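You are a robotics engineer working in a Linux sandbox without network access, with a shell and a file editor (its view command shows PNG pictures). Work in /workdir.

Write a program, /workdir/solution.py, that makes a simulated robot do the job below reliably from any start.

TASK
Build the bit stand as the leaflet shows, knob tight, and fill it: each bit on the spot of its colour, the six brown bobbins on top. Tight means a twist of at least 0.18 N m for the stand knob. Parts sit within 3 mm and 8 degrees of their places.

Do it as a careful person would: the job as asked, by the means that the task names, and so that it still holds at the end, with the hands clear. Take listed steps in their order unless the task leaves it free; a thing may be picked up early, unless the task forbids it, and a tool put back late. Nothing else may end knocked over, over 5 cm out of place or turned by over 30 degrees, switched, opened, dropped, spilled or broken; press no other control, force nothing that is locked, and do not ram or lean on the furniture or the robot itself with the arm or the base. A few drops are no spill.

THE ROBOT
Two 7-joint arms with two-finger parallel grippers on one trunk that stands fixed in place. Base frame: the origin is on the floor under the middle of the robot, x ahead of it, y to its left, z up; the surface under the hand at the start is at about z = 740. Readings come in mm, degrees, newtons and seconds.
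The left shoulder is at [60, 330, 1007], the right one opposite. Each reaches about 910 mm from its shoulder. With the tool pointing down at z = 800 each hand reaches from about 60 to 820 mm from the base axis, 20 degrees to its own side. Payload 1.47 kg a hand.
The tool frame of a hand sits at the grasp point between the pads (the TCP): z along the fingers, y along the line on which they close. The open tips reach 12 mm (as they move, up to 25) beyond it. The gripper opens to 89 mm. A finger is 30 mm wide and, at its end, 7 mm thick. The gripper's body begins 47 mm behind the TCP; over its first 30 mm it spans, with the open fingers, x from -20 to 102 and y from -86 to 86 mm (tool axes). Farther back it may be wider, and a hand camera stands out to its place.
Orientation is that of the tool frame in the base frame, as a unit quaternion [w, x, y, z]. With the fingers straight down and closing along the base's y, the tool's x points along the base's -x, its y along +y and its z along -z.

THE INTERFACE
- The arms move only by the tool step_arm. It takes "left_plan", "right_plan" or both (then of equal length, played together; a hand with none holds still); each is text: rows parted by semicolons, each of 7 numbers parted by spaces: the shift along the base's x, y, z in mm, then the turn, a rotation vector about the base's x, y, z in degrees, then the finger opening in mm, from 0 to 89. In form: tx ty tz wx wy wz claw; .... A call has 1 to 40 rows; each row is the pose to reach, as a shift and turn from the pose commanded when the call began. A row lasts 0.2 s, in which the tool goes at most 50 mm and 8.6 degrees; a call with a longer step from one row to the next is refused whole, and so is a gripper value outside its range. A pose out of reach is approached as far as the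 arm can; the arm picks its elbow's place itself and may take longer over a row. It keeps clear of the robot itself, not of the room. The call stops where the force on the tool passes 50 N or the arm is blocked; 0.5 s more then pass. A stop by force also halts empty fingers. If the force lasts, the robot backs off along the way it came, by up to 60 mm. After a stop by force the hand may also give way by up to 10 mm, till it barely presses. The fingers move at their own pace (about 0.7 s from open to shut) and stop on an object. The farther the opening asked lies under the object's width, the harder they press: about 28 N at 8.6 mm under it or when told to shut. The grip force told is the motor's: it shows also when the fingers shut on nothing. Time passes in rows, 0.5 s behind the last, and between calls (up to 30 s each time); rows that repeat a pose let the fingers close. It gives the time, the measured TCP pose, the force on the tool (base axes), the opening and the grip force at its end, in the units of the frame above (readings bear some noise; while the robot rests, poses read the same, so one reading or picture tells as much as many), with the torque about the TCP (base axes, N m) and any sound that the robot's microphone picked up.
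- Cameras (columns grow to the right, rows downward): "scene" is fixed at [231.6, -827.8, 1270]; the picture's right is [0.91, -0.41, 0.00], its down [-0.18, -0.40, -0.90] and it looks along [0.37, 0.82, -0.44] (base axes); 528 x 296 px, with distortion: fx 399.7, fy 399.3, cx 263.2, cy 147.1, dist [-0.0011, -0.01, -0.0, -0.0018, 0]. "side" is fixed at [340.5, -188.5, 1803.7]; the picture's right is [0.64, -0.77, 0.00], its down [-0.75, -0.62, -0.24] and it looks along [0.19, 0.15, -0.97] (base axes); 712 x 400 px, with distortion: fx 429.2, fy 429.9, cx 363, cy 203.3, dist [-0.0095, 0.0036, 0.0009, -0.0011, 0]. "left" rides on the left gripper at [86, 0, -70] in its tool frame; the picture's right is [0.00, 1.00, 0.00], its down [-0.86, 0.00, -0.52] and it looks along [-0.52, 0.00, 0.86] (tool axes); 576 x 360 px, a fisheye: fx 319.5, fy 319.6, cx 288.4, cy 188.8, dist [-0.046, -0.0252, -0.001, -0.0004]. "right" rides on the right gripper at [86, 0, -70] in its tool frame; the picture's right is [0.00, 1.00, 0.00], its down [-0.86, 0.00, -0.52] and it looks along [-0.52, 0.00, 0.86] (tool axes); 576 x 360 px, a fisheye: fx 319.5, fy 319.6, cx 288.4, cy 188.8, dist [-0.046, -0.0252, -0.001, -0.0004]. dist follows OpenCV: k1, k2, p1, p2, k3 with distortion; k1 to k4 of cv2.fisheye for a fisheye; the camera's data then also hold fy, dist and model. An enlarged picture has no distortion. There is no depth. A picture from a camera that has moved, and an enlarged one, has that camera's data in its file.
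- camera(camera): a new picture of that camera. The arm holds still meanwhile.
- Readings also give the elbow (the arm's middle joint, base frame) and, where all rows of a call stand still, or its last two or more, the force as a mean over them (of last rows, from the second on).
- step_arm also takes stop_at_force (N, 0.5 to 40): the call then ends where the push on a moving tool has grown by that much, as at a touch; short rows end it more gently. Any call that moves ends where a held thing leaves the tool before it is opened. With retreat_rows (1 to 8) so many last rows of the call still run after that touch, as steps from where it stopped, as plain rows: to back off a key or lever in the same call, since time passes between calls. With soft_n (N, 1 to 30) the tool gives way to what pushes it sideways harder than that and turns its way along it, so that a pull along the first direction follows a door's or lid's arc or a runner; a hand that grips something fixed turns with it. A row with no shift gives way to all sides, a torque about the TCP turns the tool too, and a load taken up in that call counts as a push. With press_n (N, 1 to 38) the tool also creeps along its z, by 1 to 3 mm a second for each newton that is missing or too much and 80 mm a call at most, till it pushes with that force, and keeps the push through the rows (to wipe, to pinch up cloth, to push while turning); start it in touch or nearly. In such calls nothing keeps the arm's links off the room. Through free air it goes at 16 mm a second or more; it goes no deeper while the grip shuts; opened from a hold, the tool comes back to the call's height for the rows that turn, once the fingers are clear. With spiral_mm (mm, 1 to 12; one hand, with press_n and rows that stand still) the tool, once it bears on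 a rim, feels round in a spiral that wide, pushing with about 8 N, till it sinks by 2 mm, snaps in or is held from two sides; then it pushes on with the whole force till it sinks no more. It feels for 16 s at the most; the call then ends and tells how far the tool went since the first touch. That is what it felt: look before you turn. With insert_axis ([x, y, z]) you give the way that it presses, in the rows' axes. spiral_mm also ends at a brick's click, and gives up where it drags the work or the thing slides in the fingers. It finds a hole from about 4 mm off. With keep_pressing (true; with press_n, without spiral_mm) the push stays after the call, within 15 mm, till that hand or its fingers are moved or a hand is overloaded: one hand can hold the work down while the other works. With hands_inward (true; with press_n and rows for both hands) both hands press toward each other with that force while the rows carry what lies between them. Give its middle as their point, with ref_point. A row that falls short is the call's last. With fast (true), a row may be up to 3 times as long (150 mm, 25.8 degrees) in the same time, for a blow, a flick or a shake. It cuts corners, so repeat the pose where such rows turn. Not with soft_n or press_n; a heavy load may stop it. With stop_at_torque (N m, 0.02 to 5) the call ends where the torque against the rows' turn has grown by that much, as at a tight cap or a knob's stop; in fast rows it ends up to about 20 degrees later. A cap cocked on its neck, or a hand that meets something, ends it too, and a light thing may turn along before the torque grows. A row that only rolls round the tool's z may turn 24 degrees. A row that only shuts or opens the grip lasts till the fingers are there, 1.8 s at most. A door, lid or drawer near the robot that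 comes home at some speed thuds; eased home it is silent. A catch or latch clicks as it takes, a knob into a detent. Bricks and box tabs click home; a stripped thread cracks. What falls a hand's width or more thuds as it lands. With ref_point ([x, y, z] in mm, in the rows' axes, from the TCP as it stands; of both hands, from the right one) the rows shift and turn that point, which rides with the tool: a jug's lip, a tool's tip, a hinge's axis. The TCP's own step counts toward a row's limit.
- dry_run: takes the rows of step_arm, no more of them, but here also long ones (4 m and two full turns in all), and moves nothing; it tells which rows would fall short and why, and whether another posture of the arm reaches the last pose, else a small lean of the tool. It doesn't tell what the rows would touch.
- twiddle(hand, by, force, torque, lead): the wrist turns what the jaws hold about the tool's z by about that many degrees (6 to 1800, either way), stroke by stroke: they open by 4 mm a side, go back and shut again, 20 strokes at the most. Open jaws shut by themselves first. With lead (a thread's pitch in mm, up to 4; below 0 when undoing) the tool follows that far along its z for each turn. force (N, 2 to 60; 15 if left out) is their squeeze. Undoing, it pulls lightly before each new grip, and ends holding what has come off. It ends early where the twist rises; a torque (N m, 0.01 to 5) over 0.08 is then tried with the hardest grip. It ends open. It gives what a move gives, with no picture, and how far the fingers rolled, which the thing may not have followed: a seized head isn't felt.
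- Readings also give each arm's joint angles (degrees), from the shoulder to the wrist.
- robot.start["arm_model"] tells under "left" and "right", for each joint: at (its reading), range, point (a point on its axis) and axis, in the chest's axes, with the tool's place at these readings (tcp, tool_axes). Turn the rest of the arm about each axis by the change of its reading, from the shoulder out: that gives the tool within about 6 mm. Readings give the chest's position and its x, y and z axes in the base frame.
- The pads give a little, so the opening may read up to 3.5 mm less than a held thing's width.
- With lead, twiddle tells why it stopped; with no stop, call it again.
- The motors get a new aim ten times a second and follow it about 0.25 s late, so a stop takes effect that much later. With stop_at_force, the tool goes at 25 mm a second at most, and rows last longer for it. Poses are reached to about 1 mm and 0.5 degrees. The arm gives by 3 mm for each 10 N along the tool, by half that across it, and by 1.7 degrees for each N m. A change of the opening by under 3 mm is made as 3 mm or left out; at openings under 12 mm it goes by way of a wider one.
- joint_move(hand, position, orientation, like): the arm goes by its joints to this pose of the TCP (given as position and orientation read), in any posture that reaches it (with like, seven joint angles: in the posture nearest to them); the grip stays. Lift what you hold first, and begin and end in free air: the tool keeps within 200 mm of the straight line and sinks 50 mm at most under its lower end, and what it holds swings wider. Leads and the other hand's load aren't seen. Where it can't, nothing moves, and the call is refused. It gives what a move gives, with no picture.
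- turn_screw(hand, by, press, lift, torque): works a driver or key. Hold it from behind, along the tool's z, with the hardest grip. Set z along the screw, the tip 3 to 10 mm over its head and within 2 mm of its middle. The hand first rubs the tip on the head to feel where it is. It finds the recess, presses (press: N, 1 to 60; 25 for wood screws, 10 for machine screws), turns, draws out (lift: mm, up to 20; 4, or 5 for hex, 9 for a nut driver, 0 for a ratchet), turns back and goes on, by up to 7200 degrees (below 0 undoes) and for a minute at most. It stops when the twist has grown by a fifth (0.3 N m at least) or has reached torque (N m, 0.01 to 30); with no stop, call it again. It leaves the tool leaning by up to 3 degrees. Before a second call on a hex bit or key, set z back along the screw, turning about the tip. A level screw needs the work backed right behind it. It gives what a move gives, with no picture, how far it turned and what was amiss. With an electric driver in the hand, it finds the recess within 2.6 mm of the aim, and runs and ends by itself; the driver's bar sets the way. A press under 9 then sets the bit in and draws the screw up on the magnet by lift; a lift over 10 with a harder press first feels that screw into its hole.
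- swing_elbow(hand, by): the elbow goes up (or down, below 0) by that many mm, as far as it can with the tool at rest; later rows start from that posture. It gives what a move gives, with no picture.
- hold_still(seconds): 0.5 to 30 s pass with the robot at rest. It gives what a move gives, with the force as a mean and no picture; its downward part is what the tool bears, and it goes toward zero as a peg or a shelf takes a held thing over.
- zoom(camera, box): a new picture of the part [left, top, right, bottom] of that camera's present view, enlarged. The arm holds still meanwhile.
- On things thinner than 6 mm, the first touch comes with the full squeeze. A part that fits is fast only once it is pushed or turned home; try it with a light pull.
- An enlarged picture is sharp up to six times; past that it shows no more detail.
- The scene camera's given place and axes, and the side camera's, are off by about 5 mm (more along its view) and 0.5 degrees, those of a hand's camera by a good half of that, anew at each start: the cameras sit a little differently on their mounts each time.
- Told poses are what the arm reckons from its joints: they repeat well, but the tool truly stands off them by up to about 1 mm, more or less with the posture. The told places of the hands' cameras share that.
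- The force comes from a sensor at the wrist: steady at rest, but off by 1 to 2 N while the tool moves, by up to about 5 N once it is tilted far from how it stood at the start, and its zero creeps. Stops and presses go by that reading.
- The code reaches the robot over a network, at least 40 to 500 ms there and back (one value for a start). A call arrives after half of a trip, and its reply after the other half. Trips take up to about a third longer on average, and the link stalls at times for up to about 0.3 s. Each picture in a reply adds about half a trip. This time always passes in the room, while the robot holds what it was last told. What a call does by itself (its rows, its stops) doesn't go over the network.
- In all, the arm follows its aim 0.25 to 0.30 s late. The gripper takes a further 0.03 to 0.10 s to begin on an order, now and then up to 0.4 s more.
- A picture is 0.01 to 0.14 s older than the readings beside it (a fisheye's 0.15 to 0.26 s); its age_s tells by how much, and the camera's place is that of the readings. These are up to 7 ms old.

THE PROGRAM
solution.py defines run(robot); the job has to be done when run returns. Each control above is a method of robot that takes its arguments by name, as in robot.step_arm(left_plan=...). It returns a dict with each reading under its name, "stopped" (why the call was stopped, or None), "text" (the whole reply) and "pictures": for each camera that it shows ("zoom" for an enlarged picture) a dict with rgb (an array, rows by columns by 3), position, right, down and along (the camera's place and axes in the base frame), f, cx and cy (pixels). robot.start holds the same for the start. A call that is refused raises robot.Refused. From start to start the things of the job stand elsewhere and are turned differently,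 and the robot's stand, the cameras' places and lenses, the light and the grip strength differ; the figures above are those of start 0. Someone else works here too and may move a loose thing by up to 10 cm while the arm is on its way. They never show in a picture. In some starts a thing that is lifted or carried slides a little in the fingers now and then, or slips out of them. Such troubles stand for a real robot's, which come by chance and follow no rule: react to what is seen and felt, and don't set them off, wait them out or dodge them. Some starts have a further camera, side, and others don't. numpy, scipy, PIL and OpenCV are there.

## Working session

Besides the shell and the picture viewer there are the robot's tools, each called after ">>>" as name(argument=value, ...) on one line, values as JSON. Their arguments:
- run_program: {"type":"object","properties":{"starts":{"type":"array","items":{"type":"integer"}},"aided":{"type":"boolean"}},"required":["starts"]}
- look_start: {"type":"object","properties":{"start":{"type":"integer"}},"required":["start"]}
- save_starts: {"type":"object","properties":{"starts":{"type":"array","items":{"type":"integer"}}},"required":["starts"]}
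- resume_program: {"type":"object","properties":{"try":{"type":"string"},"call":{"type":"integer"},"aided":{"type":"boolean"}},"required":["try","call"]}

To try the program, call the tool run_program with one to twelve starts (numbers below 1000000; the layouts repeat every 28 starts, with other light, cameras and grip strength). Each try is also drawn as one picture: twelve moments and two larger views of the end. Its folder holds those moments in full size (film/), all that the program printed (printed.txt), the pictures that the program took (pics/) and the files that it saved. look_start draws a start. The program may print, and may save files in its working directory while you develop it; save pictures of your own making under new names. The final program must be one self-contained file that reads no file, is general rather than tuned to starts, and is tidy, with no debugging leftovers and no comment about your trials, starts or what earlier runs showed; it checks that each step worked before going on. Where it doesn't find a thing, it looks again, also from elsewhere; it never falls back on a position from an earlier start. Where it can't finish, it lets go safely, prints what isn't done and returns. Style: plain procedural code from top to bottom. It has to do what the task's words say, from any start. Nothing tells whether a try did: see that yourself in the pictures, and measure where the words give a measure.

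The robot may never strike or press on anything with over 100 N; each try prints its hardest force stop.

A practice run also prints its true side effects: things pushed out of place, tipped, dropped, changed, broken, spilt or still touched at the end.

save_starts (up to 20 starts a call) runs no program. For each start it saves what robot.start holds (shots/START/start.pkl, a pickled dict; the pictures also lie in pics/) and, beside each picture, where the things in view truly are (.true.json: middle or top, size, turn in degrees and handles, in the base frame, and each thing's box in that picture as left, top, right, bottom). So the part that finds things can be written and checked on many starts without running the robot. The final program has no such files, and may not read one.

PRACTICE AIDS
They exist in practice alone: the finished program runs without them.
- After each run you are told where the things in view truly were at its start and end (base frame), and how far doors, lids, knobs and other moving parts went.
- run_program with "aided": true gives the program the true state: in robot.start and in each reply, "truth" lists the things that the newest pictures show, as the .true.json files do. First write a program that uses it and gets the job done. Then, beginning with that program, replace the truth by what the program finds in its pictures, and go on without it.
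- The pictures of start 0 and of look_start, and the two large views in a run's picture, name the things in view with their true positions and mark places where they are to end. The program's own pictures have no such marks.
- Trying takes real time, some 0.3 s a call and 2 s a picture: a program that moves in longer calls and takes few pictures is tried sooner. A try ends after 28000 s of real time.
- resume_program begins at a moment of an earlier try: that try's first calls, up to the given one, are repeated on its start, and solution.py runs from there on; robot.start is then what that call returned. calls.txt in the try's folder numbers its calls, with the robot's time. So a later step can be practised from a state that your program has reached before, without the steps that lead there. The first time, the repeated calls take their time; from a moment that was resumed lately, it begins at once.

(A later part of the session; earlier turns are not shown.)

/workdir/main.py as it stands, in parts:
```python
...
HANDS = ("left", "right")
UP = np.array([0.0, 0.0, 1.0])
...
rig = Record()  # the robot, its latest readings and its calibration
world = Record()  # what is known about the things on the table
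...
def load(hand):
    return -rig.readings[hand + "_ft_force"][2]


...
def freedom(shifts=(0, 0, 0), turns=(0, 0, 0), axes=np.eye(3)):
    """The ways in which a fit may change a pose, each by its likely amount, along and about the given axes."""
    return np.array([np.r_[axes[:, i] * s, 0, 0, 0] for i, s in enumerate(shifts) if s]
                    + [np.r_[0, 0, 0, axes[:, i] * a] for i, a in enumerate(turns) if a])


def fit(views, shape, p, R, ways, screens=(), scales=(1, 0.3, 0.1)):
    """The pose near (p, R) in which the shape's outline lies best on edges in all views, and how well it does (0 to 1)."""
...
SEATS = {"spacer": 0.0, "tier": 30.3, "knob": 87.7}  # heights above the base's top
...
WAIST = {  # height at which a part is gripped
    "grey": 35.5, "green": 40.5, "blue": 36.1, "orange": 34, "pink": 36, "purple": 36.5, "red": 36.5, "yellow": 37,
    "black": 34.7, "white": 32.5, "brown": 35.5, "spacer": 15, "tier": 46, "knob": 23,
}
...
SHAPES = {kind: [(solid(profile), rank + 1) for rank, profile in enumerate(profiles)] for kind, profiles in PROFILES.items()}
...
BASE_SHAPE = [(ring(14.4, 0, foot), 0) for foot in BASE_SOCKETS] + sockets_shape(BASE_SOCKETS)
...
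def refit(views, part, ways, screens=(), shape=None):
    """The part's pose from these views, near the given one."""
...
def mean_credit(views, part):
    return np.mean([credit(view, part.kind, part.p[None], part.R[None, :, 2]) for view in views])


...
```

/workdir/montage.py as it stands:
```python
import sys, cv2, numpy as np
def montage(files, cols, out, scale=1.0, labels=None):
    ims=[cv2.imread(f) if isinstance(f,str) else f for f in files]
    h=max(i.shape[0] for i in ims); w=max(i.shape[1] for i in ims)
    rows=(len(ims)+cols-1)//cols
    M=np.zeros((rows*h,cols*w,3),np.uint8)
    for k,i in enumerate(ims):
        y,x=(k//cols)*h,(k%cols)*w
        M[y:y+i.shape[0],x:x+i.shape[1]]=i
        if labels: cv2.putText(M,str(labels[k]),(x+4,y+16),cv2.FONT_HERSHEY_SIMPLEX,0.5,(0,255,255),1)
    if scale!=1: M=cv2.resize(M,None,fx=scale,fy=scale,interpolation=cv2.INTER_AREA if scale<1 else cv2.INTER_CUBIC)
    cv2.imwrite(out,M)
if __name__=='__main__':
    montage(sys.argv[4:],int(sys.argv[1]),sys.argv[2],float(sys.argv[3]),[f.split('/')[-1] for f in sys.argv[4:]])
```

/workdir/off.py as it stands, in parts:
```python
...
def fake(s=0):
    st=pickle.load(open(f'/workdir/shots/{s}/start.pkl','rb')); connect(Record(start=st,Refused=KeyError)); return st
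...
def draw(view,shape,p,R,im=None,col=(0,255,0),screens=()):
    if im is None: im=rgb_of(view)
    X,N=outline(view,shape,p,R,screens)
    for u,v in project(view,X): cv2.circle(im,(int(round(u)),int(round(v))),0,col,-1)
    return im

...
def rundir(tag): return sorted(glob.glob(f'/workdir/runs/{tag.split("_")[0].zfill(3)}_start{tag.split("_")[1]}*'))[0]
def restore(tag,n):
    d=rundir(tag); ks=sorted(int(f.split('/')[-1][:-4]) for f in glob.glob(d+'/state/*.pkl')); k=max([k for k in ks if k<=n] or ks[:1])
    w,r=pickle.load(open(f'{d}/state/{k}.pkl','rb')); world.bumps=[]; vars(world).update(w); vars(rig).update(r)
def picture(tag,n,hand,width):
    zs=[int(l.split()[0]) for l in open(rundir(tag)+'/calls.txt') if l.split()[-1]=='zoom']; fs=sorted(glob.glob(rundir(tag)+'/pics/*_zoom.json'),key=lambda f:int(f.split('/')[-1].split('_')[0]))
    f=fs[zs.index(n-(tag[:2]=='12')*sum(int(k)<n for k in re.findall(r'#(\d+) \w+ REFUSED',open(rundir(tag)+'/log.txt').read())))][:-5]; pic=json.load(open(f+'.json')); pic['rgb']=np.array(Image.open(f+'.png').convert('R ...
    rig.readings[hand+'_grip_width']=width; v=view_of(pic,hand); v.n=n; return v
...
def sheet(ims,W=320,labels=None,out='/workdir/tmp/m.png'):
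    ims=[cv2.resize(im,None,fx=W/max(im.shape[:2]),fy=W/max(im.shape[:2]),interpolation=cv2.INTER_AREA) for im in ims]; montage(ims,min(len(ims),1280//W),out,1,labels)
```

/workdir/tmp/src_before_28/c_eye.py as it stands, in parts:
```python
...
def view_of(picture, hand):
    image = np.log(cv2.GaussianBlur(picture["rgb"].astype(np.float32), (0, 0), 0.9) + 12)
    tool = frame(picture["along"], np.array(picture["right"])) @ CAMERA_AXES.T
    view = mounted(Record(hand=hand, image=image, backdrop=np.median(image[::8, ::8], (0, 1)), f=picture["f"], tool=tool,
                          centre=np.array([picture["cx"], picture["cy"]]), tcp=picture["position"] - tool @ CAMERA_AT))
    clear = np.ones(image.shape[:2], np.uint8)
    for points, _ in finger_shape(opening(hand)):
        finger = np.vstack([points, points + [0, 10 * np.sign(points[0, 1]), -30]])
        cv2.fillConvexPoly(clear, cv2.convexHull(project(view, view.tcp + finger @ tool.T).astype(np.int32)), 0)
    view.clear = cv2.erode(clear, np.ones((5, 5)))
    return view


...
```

View /workdir/runs/028_start46/film.png

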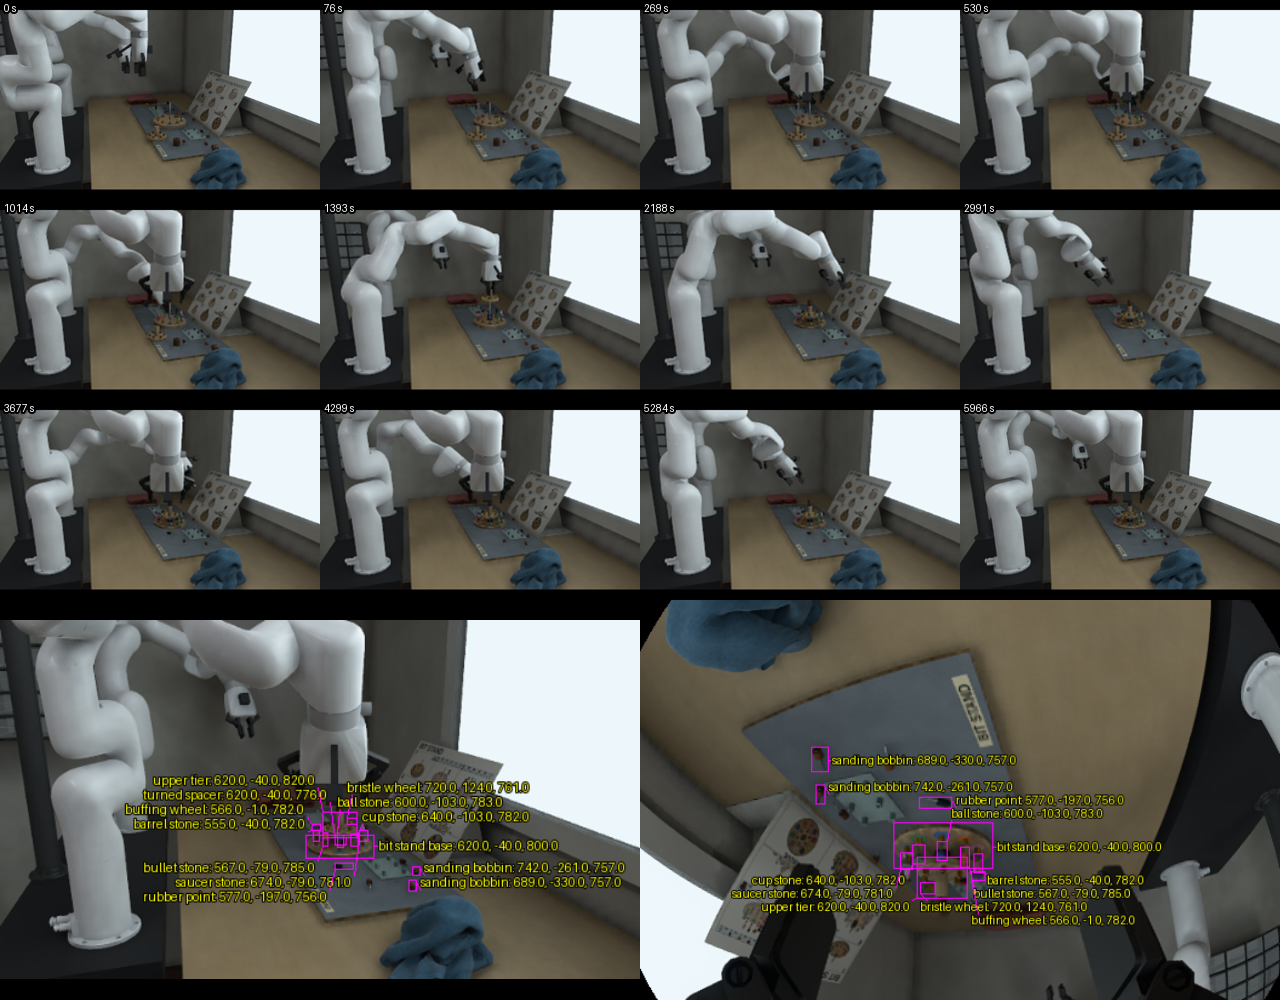

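```bash
cd /workdir; uniq -c runs/028_start46/printed.txt | head -40; ls runs/028_start46 runs/028_start46/film; head -5 runs/028_start46/calls.txt; ls runs/028_start46/pics | wc -l
```

```text
      1 knob: the knob is not on the rod
      3 knob: no loose knob part is in sight
      1 knob: the left arm was stopped on its way: stopped (left hand): the arm was blocked (hand on something outside); the commanded pose is now the measured one
     13 knob: no loose knob part is in sight
      2 pink bit: the stand is not where it was
      9 black bit: the stand is not where it was
      9 yellow bit: the stand is not where it was
      6 black bit: the stand is not where it was
     36 yellow bit: the stand is not where it was
      1 not done: yellow bit
      1 not done: knob
      6 not done: brown bobbin
runs/028_start46:
calls.txt
film
film.png
pics
printed.txt
solution.py

runs/028_start46/film:
00_0s.png
01_76s.png
02_269s.png
03_530s.png
04_1014s.png
05_1393s.png
06_2188s.png
07_2991s.png
08_3677s.png
09_4299s.png
10_5284s.png
11_5966s.png
1 4.8 s joint_move
2 8.7 s joint_move
3 9.9 s hold_still
4 10.1 s zoom
5 12.1 s step_arm
1706
```

```bash
cd /workdir; grep -n "twiddle" runs/028_start46/calls.txt; cat > zz.py <<'E'
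"montage of raw zoom pictures by call number: zz.py 28_46 a-b [step]"
import sys,os
from off import *
tag=sys.argv[1]; d=rundir(tag)
zs=[int(l.split()[0]) for l in open(d+'/calls.txt') if l.split()[-1]=='zoom']
fs=sorted(glob.glob(d+'/pics/*_zoom.png'),key=lambda f:int(f.split('/')[-1].split('_')[0]))
sel=[]
for r in sys.argv[2:]:
    r,*st=r.split('/'); a,b=map(int,r.split('-')); sel+=[i for i,n in enumerate(zs) if a<=n<=b][::int(st[0]) if st else 1]
print(len(zs),len(fs),len(sel))
ims=[np.clip((cv2.imread(fs[i])/255.)**.7*255,0,255).astype(np.uint8) for i in sel]
sheet(ims,int(os.environ.get('W',256)),[str(zs[i]) for i in sel])
E
n=$(grep "twiddle" runs/028_start46/calls.txt | head -1 | cut -d' ' -f1); sed -n "$((n-32)),$((n+25))p" runs/028_start46/calls.txt | tr '\n' ';'; python zz.py 28_46 $((n-45))-$((n+30))
```

```text
768:768 1542.4 s twiddle
772:772 1605.3 s twiddle
736 1422.5 s hold_still;737 1422.6 s zoom;738 1425.0 s step_arm;739 1427.0 s joint_move;740 1433.9 s step_arm;741 1435.1 s hold_still;742 1435.2 s zoom;743 1436.3 s step_arm;744 1439.6 s step_arm;745 1441.1 s step_arm;746 1442.3 s step_arm;747 1443.5 s hold_still;748 1443.7 s zoom;749 1445.9 s step_arm;750 1447.7 s joint_move;751 1450.3 s step_arm;752 1451.5 s hold_still;753 1451.6 s zoom;754 1453.5 s step_arm;755 1454.8 s hold_still;756 1454.9 s zoom;757 1456.0 s step_arm;758 1457.3 s hold_still;759 1457.4 s zoom;760 1458.4 s step_arm;761 1460.3 s step_arm;762 1461.9 s step_arm;763 1464.6 s joint_move;764 1469.9 s step_arm;765 1475.8 s step_arm;766 1477.7 s step_arm;767 1479.2 s step_arm;768 1542.4 s twiddle;769 1543.6 s hold_still;770 1543.8 s zoom;771 1544.8 s step_arm;772 1605.3 s twiddle;773 1606.5 s hold_still;774 1606.6 s zoom;775 1607.7 s step_arm;776 1608.6 s step_arm;777 1610.2 s step_arm;778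 1612.1 s step_arm;779 1615.0 s joint_move;780 1616.8 s step_arm;781 1618.5 s step_arm;782 1623.2 s joint_move;783 1624.4 s hold_still;784 1624.5 s zoom;785 1627.1 s joint_move;786 1628.3 s hold_still;787 1628.4 s zoom;788 1631.9 s joint_move;789 1633.1 s hold_still;790 1633.2 s zoom;791 1636.3 s joint_move;792 1637.5 s hold_still;793 1637.7 s zoom;849 849 15
```

View /workdir/tmp/m.png

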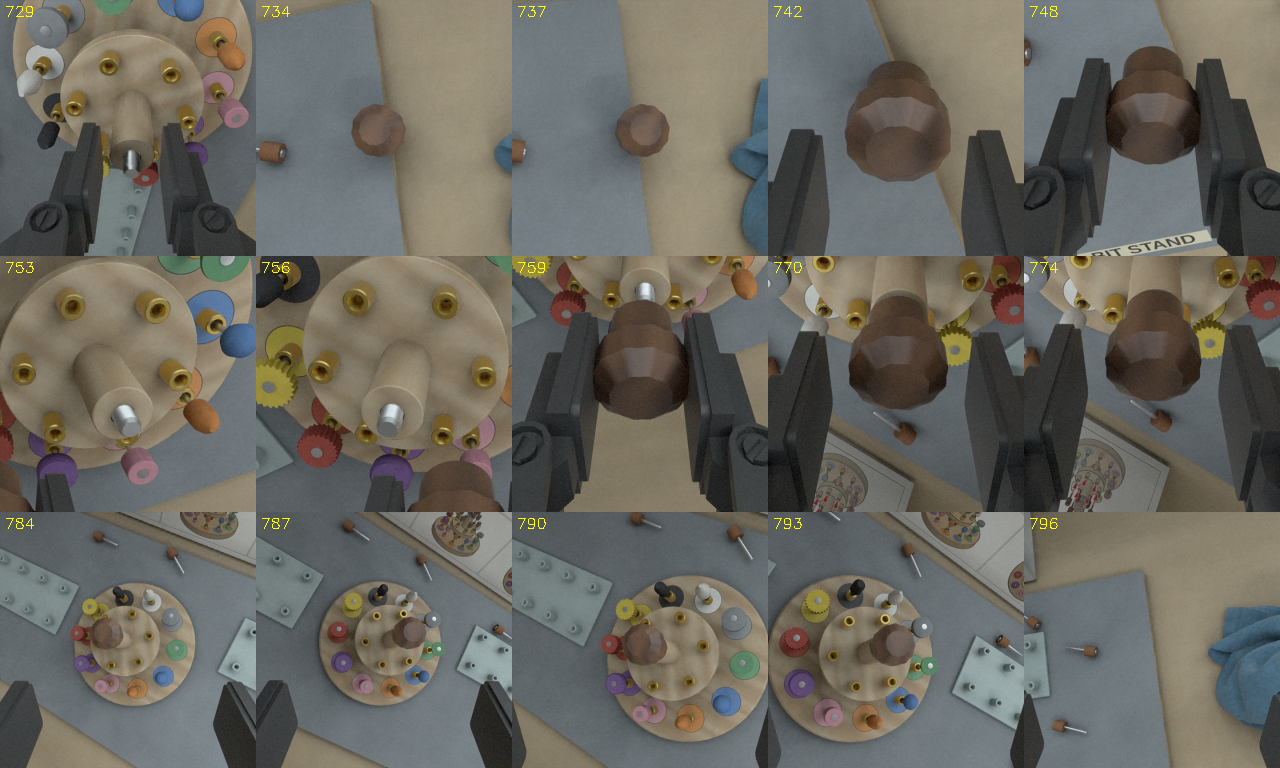

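```bash
cd /workdir; cat > fin.py <<'E'
"last review picture of each try of a run, cropped: fin.py 28"
import sys
from off import *
ims=[];labs=[]
for d in sorted(glob.glob(f'/workdir/runs/{sys.argv[1].zfill(3)}_start*'),key=lambda d:int(d.split('start')[-1])):
    fs=sorted(glob.glob(d+'/pics/*_zoom.png'),key=lambda f:int(f.split('/')[-1].split('_')[0]))
    im=cv2.imread(fs[-1]); h,w=im.shape[:2]; k=.2
    im=im[int(h*k):int(h*(1-k)),int(w*k):int(w*(1-k))]
    ims.append(np.clip((im/255.)**.7*255,0,255).astype(np.uint8)); labs.append(d.split('start')[-1])
    print(labs[-1],[l.split()[0]+':'+l.split()[1] for l in open(d+'/calls.txt') if 'twiddle' in l])
sheet(ims,320,labs)
E
python fin.py 28; grep -h "twiddle" runs/024_start1[5-9]/log.txt | cut -c1-330; grep -n "THREAD_PITCH =\|^SEATS\|ROD_HEIGHT =\|MAT_THICKNESS" src/d_models.py
```

```text
26 ['882:1852.0', '886:1915.7', '890:1953.4', '891:1965.5']
27 ['1017:2094.8', '1021:2158.1', '1025:2204.9', '1026:2216.5']
40 ['738:1452.0', '742:1515.3', '746:1559.8', '747:1572.2', '748:1583.8']
41 ['759:1821.4', '763:1885.5', '767:1924.6', '768:1936.8']
42 ['745:1492.0', '749:1553.8', '753:1590.0', '754:1601.9']
43 ['753:1533.2', '757:1597.0', '761:1634.2', '762:1645.9']
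44 ['821:1701.9', '825:1765.5', '829:1802.6', '830:1814.0']
45 ['816:1952.2', '820:2016.8', '824:2054.7', '825:2067.3']
46 ['768:1542.4', '772:1605.3']
47 ['764:1568.3', '768:1631.2', '772:1669.0', '773:1680.5']
48 ['728:1509.0', '732:1571.7', '736:1610.0', '737:1622.7']
49 ['758:1572.5', '762:1635.1', '766:1672.1', '767:1683.6']
   #1290 twiddle r {'by': 1800, 'force': 15, 'torque': 0.26, 'lead': 1.5} t2575 p[589.3 -30.4 900. ] w43.5 g0.0 F[-0.3 -1.4 -0.4] M0.02 J[ 41  32 -15  86   9  65 157]  fingers rolled: 960.0|strokes: 6
   #1294 twiddle r {'by': 1800, 'force': 15, 'torque': 0.26, 'lead': 1.5} t2637 p[588.8 -31.2 895.7] w42.9 g0.1 F[-0.3 -1.8 -0.2] M0.01 J[ 42  32 -16  86  10  64 157]  fingers rolled: 900.0|strokes: 6
   #1298 twiddle r {'by': 1800, 'force': 15, 'torque': 0.26, 'lead': 1.5} t2674 p[588.9 -31.9 895. ] w42.9 g0.0 F[ 0.  -1.8 -0.4] M0.01 J[27 31  3 87 -1 63 51] STOP the twist at the wrist rose to the torque asked for fingers rolled: 284.0|strokes: 4
   #1299 twiddle r {'by': 1800, 'force': 15, 'torque': 0.26, 'lead': 1.5} t2686 p[588.9 -32.4 894.5] w42.9 g0.1 F[-0.1 -1.8 -0.6] M0.01 J[27 30  2 88 -1 62 53] STOP the twist at the wrist rose to the torque asked for fingers rolled: 1.0|strokes: 2
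   #909 twiddle r {'by': 1800, 'force': 15, 'torque': 0.26, 'lead': 1.5} t1786 p[620.6 -41.9 898.2] w44.4 g0.0 F[-1.1  0.2 -0.5] M0.05 J[ 41  36 -19  80  12  66 157]  fingers rolled: 1010.0|strokes: 7
   #913 twiddle r {'by': 1800, 'force': 15, 'torque': 0.26, 'lead': 1.5} t1848 p[621.3 -41.7 894.8] w44.1 g0.1 F[-0.9  0.1  0. ] M0.05 J[ 40  37 -19  79  12  67 156]  fingers rolled: 900.0|strokes: 6
   #917 twiddle r {'by': 1800, 'force': 15, 'torque': 0.26, 'lead': 1.5} t1884 p[620.4 -41.7 892.3] w43.8 g0.1 F[-1.2  0.   0. ] M0.04 J[19 36 12 80 -8 65 -8] STOP the twist at the wrist rose to the torque asked for fingers rolled: 232.0|strokes: 4
   #918 twiddle r {'by': 1800, 'force': 15, 'torque': 0.26, 'lead': 1.5} t1895 p[619.7 -41.8 893.2] w42.7 g0.1 F[-1.1  0.3 -0.3] M0.05 J[19 36 11 80 -8 65 -6] STOP the twist at the wrist rose to the torque asked for fingers rolled: 1.0|strokes: 2
   #760 twiddle r {'by': 1800, 'force': 15, 'torque': 0.26, 'lead': 1.5} t1462 p[621.9 -39.8 905.9] w42.7 g0.1 F[ 1.4 -0.7 -1.5] M-0.01 J[ 42  37 -21  77  13  68 164]  fingers rolled: 1050.0|strokes: 7
   #764 twiddle r {'by': 1800, 'force': 15, 'torque': 0.26, 'lead': 1.5} t1523 p[621.1 -41.2 900.7] w42.7 g0.0 F[ 1.5 -0.9 -1.7] M0.0 J[ 41  37 -20  78  13  67 164]  fingers rolled: 900.0|strokes: 6
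   #768 twiddle r {'by': 1800, 'force': 15, 'torque': 0.26, 'lead': 1.5} t1560 p[621.2 -41.6 896. ] w42.3 g0.1 F[ 1.5 -0.5 -1.4] M0.0 J[ 34  35  -9  80   6  65 107] STOP the twist at the wrist rose to the torque asked for fingers rolled: 310.0|strokes: 4
   #769 twiddle r {'by': 1800, 'force': 15, 'torque': 0.26, 'lead': 1.5} t1572 p[621.7 -41.  896.6] w42.7 g0.0 F[ 1.7 -0.5 -1.5] M0.0 J[ 35  36 -10  80   6  65 112] STOP the twist at the wrist rose to the torque asked for fingers rolled: 1.0|strokes: 2
   #914 twiddle r {'by': 1800, 'force': 15, 'torque': 0.26, 'lead': 1.5} t1724 p[619.9  59.4 900.5] w42.5 g0.1 F[ 0.4  0.3 -0.4] M-0.02 J[ 43  49 -15  57  12  74 152]  fingers rolled: 940.0|strokes: 6
   #918 twiddle r {'by': 1800, 'force': 15, 'torque': 0.26, 'lead': 1.5} t1787 p[620.5  59.2 897.8] w42.5 g0.0 F[0.6 0.3 0.1] M0.0 J[ 44  49 -18  58  14  74 161]  fingers rolled: 910.0|strokes: 6
   #922 twiddle r {'by': 1800, 'force': 15, 'torque': 0.26, 'lead': 1.5} t1824 p[620.2  59.1 894.1] w42.5 g0.0 F[0.2 0.4 0. ] M-0.01 J[35 48  0 58  0 73 59] STOP the twist at the wrist rose to the torque asked for fingers rolled: 285.0|strokes: 4
   #923 twiddle r {'by': 1800, 'force': 15, 'torque': 0.26, 'lead': 1.5} t1835 p[620.4  59.3 895.3] w42.5 g0.0 F[ 0.7  0.6 -0.1] M-0.02 J[35 48 -1 58  0 74 62] STOP the twist at the wrist rose to the torque asked for fingers rolled: 1.0|strokes: 2
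22:BASE_RADIUS, BASE_THICKNESS, ROD_HEIGHT, THREAD_PITCH = 90.0, 21.3, 98.5, 1.5
24:MAT_THICKNESS, RACK_THICKNESS = 9.0, 4.0
27:SEATS = {"spacer": 0.0, "tier": 30.3, "knob": 87.7}  # heights above the base's top
```

View /workdir/tmp/m.png

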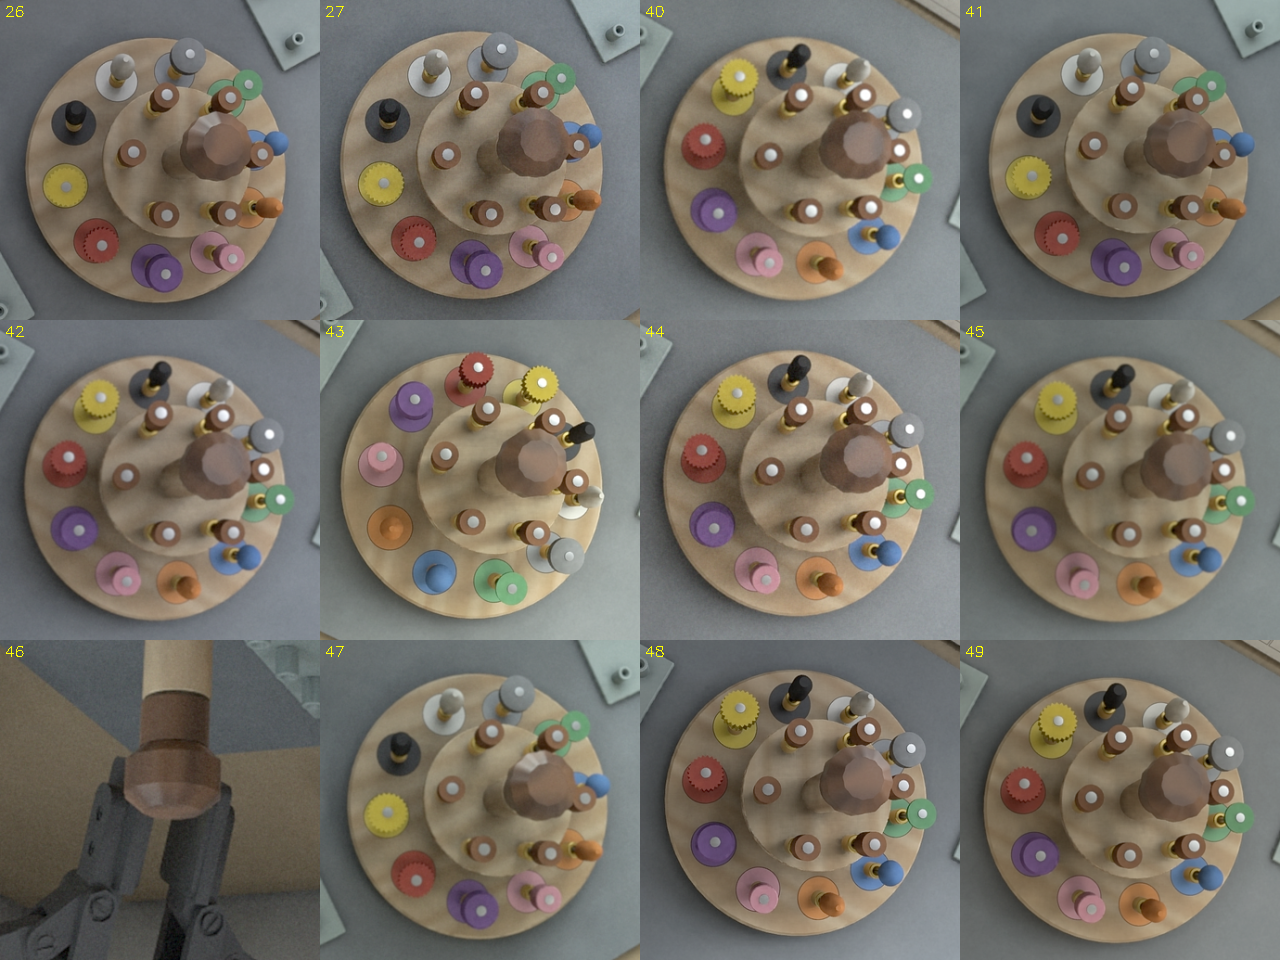

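```bash
cd /workdir; cat > t70.py <<'E'
from off import *
for tag,ns in (('28_46',(753,756,759,770,774)),('28_42',(736,747,751)),('28_48',(730,734)),('28_49',(760,764))):
    d=rundir(tag); zs=[int(l.split()[0]) for l in open(d+'/calls.txt') if l.split()[-1]=='zoom']
    fs=sorted(glob.glob(d+'/pics/*_zoom.json'),key=lambda f:int(f.split('/')[-1].split('_')[0]))
    for n in ns:
        if n in zs: print(tag,n,json.load(open(fs[zs.index(n)]))['position'])
E
python t70.py; sed -n '/^def view_of/,/^def outline/p' src/c_eye.py | head -90
```

```text
28_46 753 [713.0, -31.9, 998.7]
28_46 756 [679.7, -96.5, 997.6]
28_46 759 [699.7, -79.6, 990.6]
28_46 770 [559.7, -99.3, 972.6]
28_46 774 [557.7, -100.0, 967.3]
28_42 736 [688.8, -92.5, 989.8]
28_42 747 [558.4, -98.7, 968.9]
28_42 751 [557.5, -98.3, 963.0]
28_48 730 [551.0, -93.7, 972.9]
28_48 734 [549.8, -92.8, 965.5]
28_49 760 [604.1, -93.0, 974.1]
28_49 764 [603.8, -94.7, 968.2]
def view_of(picture, hand):
    image = np.log(cv2.GaussianBlur(picture["rgb"].astype(np.float32), (0, 0), 0.9) + 12)
    tool = frame(picture["along"], np.array(picture["right"])) @ CAMERA_AXES.T
    view = mounted(Record(hand=hand, image=image, backdrop=np.median(image[::8, ::8], (0, 1)), f=picture["f"], tool=tool,
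                          centre=np.array([picture["cx"], picture["cy"]]), tcp=picture["position"] - tool @ CAMERA_AT))
    clear = np.ones(image.shape[:2], np.uint8)
    for points, _ in finger_shape(opening(hand)):
        finger = np.vstack([points, points + [0, 10 * np.sign(points[0, 1]), -30]])
        cv2.fillConvexPoly(clear, cv2.convexHull(project(view, view.tcp + finger @ tool.T).astype(np.int32)), 0)
    view.clear = cv2.erode(clear, np.ones((5, 5)))
    return view


def mounted(view, offset=None):
    """The view from a camera that sits off its told place by a shift and a turn in the tool's axes."""
    offset = rig.offset[view.hand] if offset is None else offset
    return changed(view, eye=view.tcp + view.tool @ (CAMERA_AT + offset[:3]), axes=(view.tool @ turn(offset[3:]) @ CAMERA_AXES).T)


def project(view, points):
    c = (points - view.eye) @ view.axes.T
    return c[..., :2] / np.maximum(c[..., 2:], 1) * view.f + view.centre


def inside(view, pixels, margin=3):
    """Whether pixels lie in the picture and clear of the fingers."""
    nearest = np.clip(pixels, margin, np.array(view.clear.shape[::-1]) - 1 - margin)
    return (nearest == pixels).all(-1) & (view.clear[nearest[..., 1].astype(int), nearest[..., 0].astype(int)] > 0)


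def sample(image, pixels):
    pixels = pixels.astype(np.float32)
    return cv2.remap(image, pixels[..., 0], pixels[..., 1], cv2.INTER_LINEAR, borderMode=cv2.BORDER_REPLICATE)


def seen_at(view, points):
    """The colours seen at a table of points."""
    return sample(view.image, project(view, points))


# ---------------------------------------------------------------- fitting a shape's outline to pictures
# A shape is a list of convex parts (points, rank). A part of rank above 0 hides the outlines of parts of no higher rank.

def hull(view, points):
    pixels = project(view, points)
    order = cv2.convexHull(pixels.astype(np.float32), returnPoints=False)[:, 0]
    order = np.append(order, order[0])
    sides = np.diff(pixels[order], axis=0)
    return Record(points=points[order], pixels=pixels[order], sides=length(sides) + 1e-9, normals=unit(sides[:, ::-1] * [1, -1]),
                  low=pixels.min(0), high=pixels.max(0))


def covers(part, pixels):
    return (pixels @ part.normals.T - np.sum(part.pixels[:-1] * part.normals, 1)).max(1) < 1.5


def outline(view, shape, p, R, screens=()):
```

```bash
cd /workdir; cat > t71.py <<'E'
from off import *
tag='28_46'; fake(18); restore('24_18',700)
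for h in HANDS: rig.offset[h]=np.zeros(6)
def hand_of(n):
    return sys.argv[1]
d=rundir(tag); zs=[int(l.split()[0]) for l in open(d+'/calls.txt') if l.split()[-1]=='zoom']
fs=sorted(glob.glob(d+'/pics/*_zoom.json'),key=lambda f:int(f.split('/')[-1].split('_')[0]))
print(json.load(open(fs[zs.index(784)])))
base=Record(p=np.array([620,-40,770.3]),R=world.base.R); print(base.R[:,0])
ims=[]
for ns in ((784,787),(790,793)):
    vs=[picture(tag,n,'right',88.7) for n in ns]
    for dz in (0,-9):
        p,R,s=fit(vs,BASE_SHAPE,base.p+dz*UP,base.R,freedom((3,3,3),(0,0,1))); print(ns,dz,p,s)
        for dk in (0,5):
            k=refit(vs,Record(kind='knob',p=p+(SEATS['knob']+WAIST['knob']+dk)*UP,R=np.eye(3)),freedom((1,1,3),(1.5,1.5,0))); print('     knob',k.p-p-(SEATS['knob']+WAIST['knob'])*UP,k.score,mean_credit(vs,k))
    ims+=[draw(v,SHAPES['knob'],k.p,k.R,draw(v,BASE_SHAPE,p,R)) for v in vs]
for n in (770,774):
    v=picture(tag,n,'right',43)
    for dz in (0,-5,-9):
        k=refit([v],Record(kind='knob',p=base.p+(SEATS['knob']+WAIST['knob']+dz)*UP,R=np.eye(3)),freedom((2,2,2.5),(1.5,1.5,0))); print(n,dz,k.p,k.score,mean_credit([v],k))
    ims.append(draw(v,SHAPES['knob'],k.p,k.R))
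sheet(ims,420)
E
python t71.py
```

```text
{'position': [631.3, -112.9, 1084.1], 'right': [0.447, -0.8686, -0.2138], 'down': [-0.8941, -0.4412, -0.0769], 'along': [-0.0275, 0.2255, -0.9738], 'f': 509.2, 'cx': 291.2, 'cy': 294.5, 'age_s': 0.213}
[ 1. -0.  0.]Traceback (most recent call last):
  File "/workdir/t71.py", line 12, in <module>
    vs=[picture(tag,n,'right',88.7) for n in ns]
        ~~~~~~~^^^^^^^^^^^^^^^^^^^^
  File "/workdir/off.py", line 24, in picture
    f=fs[zs.index(n-(tag[:2]=='12')*sum(int(k)<n for k in re.findall(r'#(\d+) \w+ REFUSED',open(rundir(tag)+'/log.txt').read())))][:-5]; pic=json.load(open(f+'.json')); pic['rgb']=np.array(Image.open(f+'.png').convert('RGB'))
                                                                                           ~~~~^^^^^^^^^^^^^^^^^^^^^^^^
FileNotFoundError: [Errno 2] No such file or directory: '/workdir/runs/028_start46/log.txt'
```

```bash
cd /workdir; python - <<'E'
s=open('off.py').read()
a=s.index("    f=fs[zs.index(n-(tag"); b=s.index("[:-5]; pic=json")
s=s[:a]+"    f=fs[zs.index(n)]"+s[b:]
open('off.py','w').write(s)
E
python t71.py
```

```text
{'position': [631.3, -112.9, 1084.1], 'right': [0.447, -0.8686, -0.2138], 'down': [-0.8941, -0.4412, -0.0769], 'along': [-0.0275, 0.2255, -0.9738], 'f': 509.2, 'cx': 291.2, 'cy': 294.5, 'age_s': 0.213}
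[ 1. -0.  0.]
(784, 787) 0 [623.13 -39.6  762.85] 0.5398770570755005
     knob [-0.04  0.05  0.84] 0.6983539462089539 0.7009195095942806
     knob [-0.04  0.05  0.85] 0.6980027556419373 0.7009637170131997
(784, 787) -9 [623.17 -39.59 762.51] 0.5383533239364624
     knob [-0.09  0.04  1.17] 0.6983754634857178 0.7009161595546765
     knob [-0.09  0.04  1.19] 0.6980363130569458 0.7009385030513192
(790, 793) 0 [623.04 -39.61 761.79] 0.5173740386962891
     knob [-0.12 -0.    1.4 ] 0.6820847392082214 0.7120768587250618
     knob [-0.12 -0.01  1.42] 0.6824133992195129 0.7123834364530122
(790, 793) -9 [623.07 -39.6  761.59] 0.5176640748977661
     knob [-0.15 -0.01  1.6 ] 0.6821524500846863 0.7121356914053578
     knob [-0.15 -0.01  1.62] 0.6825915575027466 0.7123833412603353
770 0 [620.51 -43.49 878.19] 0.6734991073608398 0.6656830185138445
770 -5 [620.53 -43.47 878.15] 0.6729551553726196 0.6670965840850283
770 -9 [620.52 -43.49 878.18] 0.6742087006568909 0.6659322679239293
774 0 [620.33 -43.36 875.21] 0.6707132458686829 0.6754265528691706
774 -5 [620.32 -43.35 875.2 ] 0.6707305908203125 0.6731172542063503
774 -9 [620.35 -43.33 875.17] 0.6706177592277527 0.6746492257425301
```

```bash
cd /workdir; awk '{print $4,$5,$6,$7,$8}' runs/028_start46/calls.txt | sort | uniq -c; cat > t72.py <<'E'
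from off import *
d=rundir('28_46'); L=[l.split() for l in open(d+'/calls.txt')]; zs=[int(l[0]) for l in L if l[-1]=='zoom']
fs=sorted(glob.glob(d+'/pics/*_zoom.json'),key=lambda f:int(f.split('/')[-1].split('_')[0]))
prev=793
for n,f in zip(zs,fs):
    if 793<n<1130:
        j=json.load(open(f)); print(n,''.join(l[-1][0] for l in L[prev:n]),'%.1f'%(float(L[n-1][1])-float(L[prev-1][1])),np.round(j['position']).astype(int),np.round(j['along'],1),end=' | '); prev=n
E
python t72.py | fold -w 250
```

```text
    774 hold_still    
    930 joint_move    
    762 step_arm    
      2 twiddle    
    849 zoom    
796 jhz 4.4 [ 655 -483 1085] [ 0.1  0.2 -1. ] | 799 jhz 3.7 [ 674 -354 1084] [ 0.  -0.2 -1. ] | 802 jhz 4.2 [ 540 -315 1085] [-0.  0. -1.] | 805 jhz 4.0 [ 759 -314 1085] [-0.  0. -1.] | 808 jhz 3.5 [ 759  -86 1085] [ 0.  0. -1.] | 811 jhz 4.1 [ 539  
-85 1085] [ 0.  0. -1.] | 816 sjjhz 7.7 [ 539  146 1085] [-0. -0. -1.] | 819 jhz 3.3 [ 758  146 1085] [ 0.  0. -1.] | 822 jhz 2.9 [ 759  376 1085] [-0.  0. -1.] | 825 jhz 3.3 [ 538  375 1085] [ 0.  0. -1.] | 829 jjhz 10.2 [ 439 -474 1085] [ 0.  0. -1
.] | 832 jhz 3.3 [ 660 -514 1085] [ 0.  0. -1.] | 835 jhz 4.2 [ 419 -234 1085] [ 0.  0. -1.] | 838 jhz 4.3 [ 456   19 1085] [-0.1 -0.1 -1. ] | 842 jjhz 7.8 [ 418  226 1085] [-0. -0. -1.] | 845 jhz 4.2 [ 438  466 1086] [-0.  0. -1.] | 848 jhz 3.3 [ 65
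9  546 1085] [-0.  0. -1.] | 852 jjhz 8.6 [ 494 -316 1085] [ 0.  0. -1.] | 855 jhz 3.2 [ 714 -316 1085] [ 0.  0. -1.] | 858 jhz 2.7 [ 714  -86 1085] [ 0.  0. -1.] | 861 jhz 2.9 [ 538  -61 1085] [-0.1 -0.1 -1. ] | 865 jjhz 5.7 [ 539  125 1085] [-0.1  
0.1 -1. ] | 868 jhz 2.9 [ 713  144 1085] [ 0.  0. -1.] | 871 jhz 2.7 [ 713  374 1085] [ 0. -0. -1.] | 874 jhz 3.3 [ 493  374 1085] [ 0.  0. -1.] | 878 jjhz 10.0 [ 402 -492 1085] [ 0.  0. -1.] | 881 jhz 4.1 [ 620 -533 1085] [ 0.  0. -1.] | 884 jhz 5.1
 [ 382 -253 1084] [ 0. -0. -1.] | 887 jhz 3.2 [ 382  -32 1085] [-0. -0. -1.] | 891 jjhz 9.4 [ 381  208 1085] [-0.  0. -1.] | 894 jhz 4.3 [ 448  464 1085] [-0.1 -0.  -1. ] | 897 jhz 3.1 [ 620  529 1085] [ 0. -0. -1.] | 901 jjhz 9.3 [ 502 -350 1085] [ 
0. -0. -1.] | 904 jhz 4.0 [ 721 -350 1085] [ 0. -0. -1.] | 907 jhz 3.5 [ 721 -121 1085] [-0.  0. -1.] | 910 jhz 2.9 [ 546 -101 1085] [-0.1 -0.1 -1. ] | 914 jjhz 5.7 [ 545   87 1085] [-0.1  0.1 -1. ] | 917 jhz 3.7 [ 720  110 1086] [ 0.  0. -1.] | 920 
jhz 2.7 [ 721  340 1086] [ 0.  0. -1.] | 923 jhz 4.0 [ 500  340 1085] [ 0. -0. -1.] | 927 jjhz 11.4 [ 395 -508 1085] [ 0.  0. -1.] | 930 jhz 3.5 [ 615 -548 1085] [-0.  0. -1.] | 933 jhz 4.3 [ 376 -268 1085] [-0. -0. -1.] | 936 jhz 3.0 [ 412  -15 1085
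] [-0.1 -0.1 -1. ] | 940 jjhz 9.3 [ 374  192 1085] [ 0.  0. -1.] | 943 jhz 4.2 [ 442  446 1084] [-0.1 -0.  -1. ] | 946 jhz 3.3 [ 615  512 1085] [-0. -0. -1.] | 950 jjhz 8.8 [ 509 -384 1086] [ 0. -0. -1.] | 953 jhz 3.4 [ 729 -385 1086] [-0. -0. -1.] |
 956 jhz 2.7 [ 728 -154 1085] [ 0. -0. -1.] | 959 jhz 3.0 [ 556 -137 1085] [-0.1 -0.1 -1. ] | 963 jjhz 6.5 [ 508   75 1085] [ 0.  0. -1.] | 966 jhz 4.0 [ 727   75 1085] [-0.  0. -1.] | 969 jhz 3.5 [ 729  304 1084] [ 0.  0. -1.] | 972 jhz 3.2 [ 508  3
05 1085] [ 0.  0. -1.] | 976 jjhz 9.2 [ 393 -524 1085] [-0.1  0.1 -1. ] | 979 jhz 3.9 [ 569 -539 1085] [-0.  0. -1.] | 982 jhz 4.2 [ 328 -260 1085] [ 0.  0. -1.] | 985 jhz 3.1 [ 362   -3 1085] [-0.1 -0.1 -1. ] | 989 jjhz 11.0 [ 329  201 1085] [ 0. -0
. -1.] | 992 jhz 4.2 [ 395  459 1085] [-0.1 -0.1 -1. ] | 995 jhz 3.2 [ 569  521 1085] [-0.  0. -1.] | 998 jhz 6.0 [ 280  496 1085] [-0.2  0.1 -1. ] | 1004 jjjjhz 12.5 [ 506 -412 1085] [ 0.  0. -1.] | 1007 jhz 3.2 [ 726 -411 1085] [ 0. -0. -1.] | 1010
 jhz 2.7 [ 726 -182 1085] [ 0.  0. -1.] | 1013 jhz 3.1 [ 554 -166 1085] [-0.1 -0.  -1. ] | 1017 jjhz 5.9 [ 506   49 1085] [ 0.  0. -1.] | 1020 jhz 3.3 [ 726   48 1085] [ 0.  0. -1.] | 1023 jhz 2.7 [ 726  279 1085] [ 0.  0. -1.] | 1026 jhz 3.1 [ 505  
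278 1085] [ 0. -0. -1.] | 1030 jjhz 9.1 [ 209  484 1085] [-0.   0.1 -1. ] | 1034 jjhz 6.3 [ 137  595 1085] [ 0.2 -0.2 -1. ] | 1038 jjhz 6.7 [ 447 -511 1085] [ 0.  0. -1.] | 1041 jhz 3.4 [ 668 -550 1085] [ 0. -0. -1.] | 1044 jhz 4.2 [ 428 -271 1085] [
 0.  0. -1.] | 1047 jhz 3.0 [ 428  -50 1085] [ 0.  0. -1.] | 1051 jjhz 9.4 [ 428  191 1085] [-0. -0. -1.] | 1054 jhz 4.2 [ 446  429 1085] [ 0.  0. -1.] | 1057 jhz 3.4 [ 668  510 1085] [ 0.  0. -1.] | 1061 jjhz 8.4 [ 522 -370 1085] [ 0.  0. -1.] | 106
4 jhz 4.0 [ 742 -370 1085] [ 0. -0. -1.] | 1067 jhz 3.5 [ 742 -142 1085] [ 0.  0. -1.] | 1070 jhz 4.0 [ 522 -140 1084] [ 0.  0. -1.] | 1074 jjhz 5.7 [ 522   91 1085] [ 0. -0. -1.] | 1077 jhz 3.3 [ 742   91 1085] [ 0. -0. -1.] | 1080 jhz 2.7 [ 741  31
9 1085] [ 0.  0. -1.] | 1083 jhz 3.3 [ 522  320 1085] [ 0.  0. -1.] | 1087 jjhz 8.9 [ 397 -532 1085] [-0.  0. -1.] | 1090 jhz 3.3 [ 616 -571 1085] [ 0. -0. -1.] | 1093 jhz 4.2 [ 377 -292 1085] [ 0.  0. -1.] | 1096 jhz 3.9 [ 415  -41 1086] [-0.1 -0.1 
-1. ] | 1100 jjhz 9.9 [ 420  146 1085] [-0.1  0.1 -1. ] | 1103 jhz 4.2 [ 444  420 1084] [-0.1 -0.  -1. ] | 1106 jhz 3.2 [ 615  489 1085] [ 0. -0. -1.] | 1110 jjhz 8.6 [ 519 -435 1085] [ 0. -0. -1.] | 1113 jhz 4.0 [ 739 -436 1085] [-0.  0. -1.] | 1116
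 jhz 2.8 [ 739 -206 1085] [ 0.  0. -1.] | 1119 jhz 4.0 [ 520 -206 1085] [ 0. -0. -1.] | 1123 jjhz 5.9 [ 520   24 1085] [ 0. -0. -1.] | 1126 jhz 3.2 [ 739   24 1085] [ 0.  0. -1.] | 1129 jhz 2.7 [ 738  254 1086] [ 0.  0. -1.] | 
```

```bash
cd /workdir; W=320 python zz.py 28_46 992-998 1030-1034; cp tmp/m.png tmp/m1.png; python - <<'E'
import cv2,glob
ims=[cv2.imread(f'/workdir/shots/18/pics/{f}') for f in sorted(__import__('os').listdir('/workdir/shots/18/pics')) if f.endswith('png') and ('side' in f or 'scene' in f)]
print([i.shape for i in ims])
m=cv2.imread('/workdir/tmp/m1.png')
import numpy as np
row=np.hstack([cv2.resize(i,(640,360)) for i in (ims*2)[:2]])
cv2.imwrite('/workdir/tmp/m.png',np.vstack([m[:,:1280],row]) if m.shape[1]>=1280 else row)
E
```

```text
849 849 5
[(296, 528, 3), (400, 712, 3)]
```

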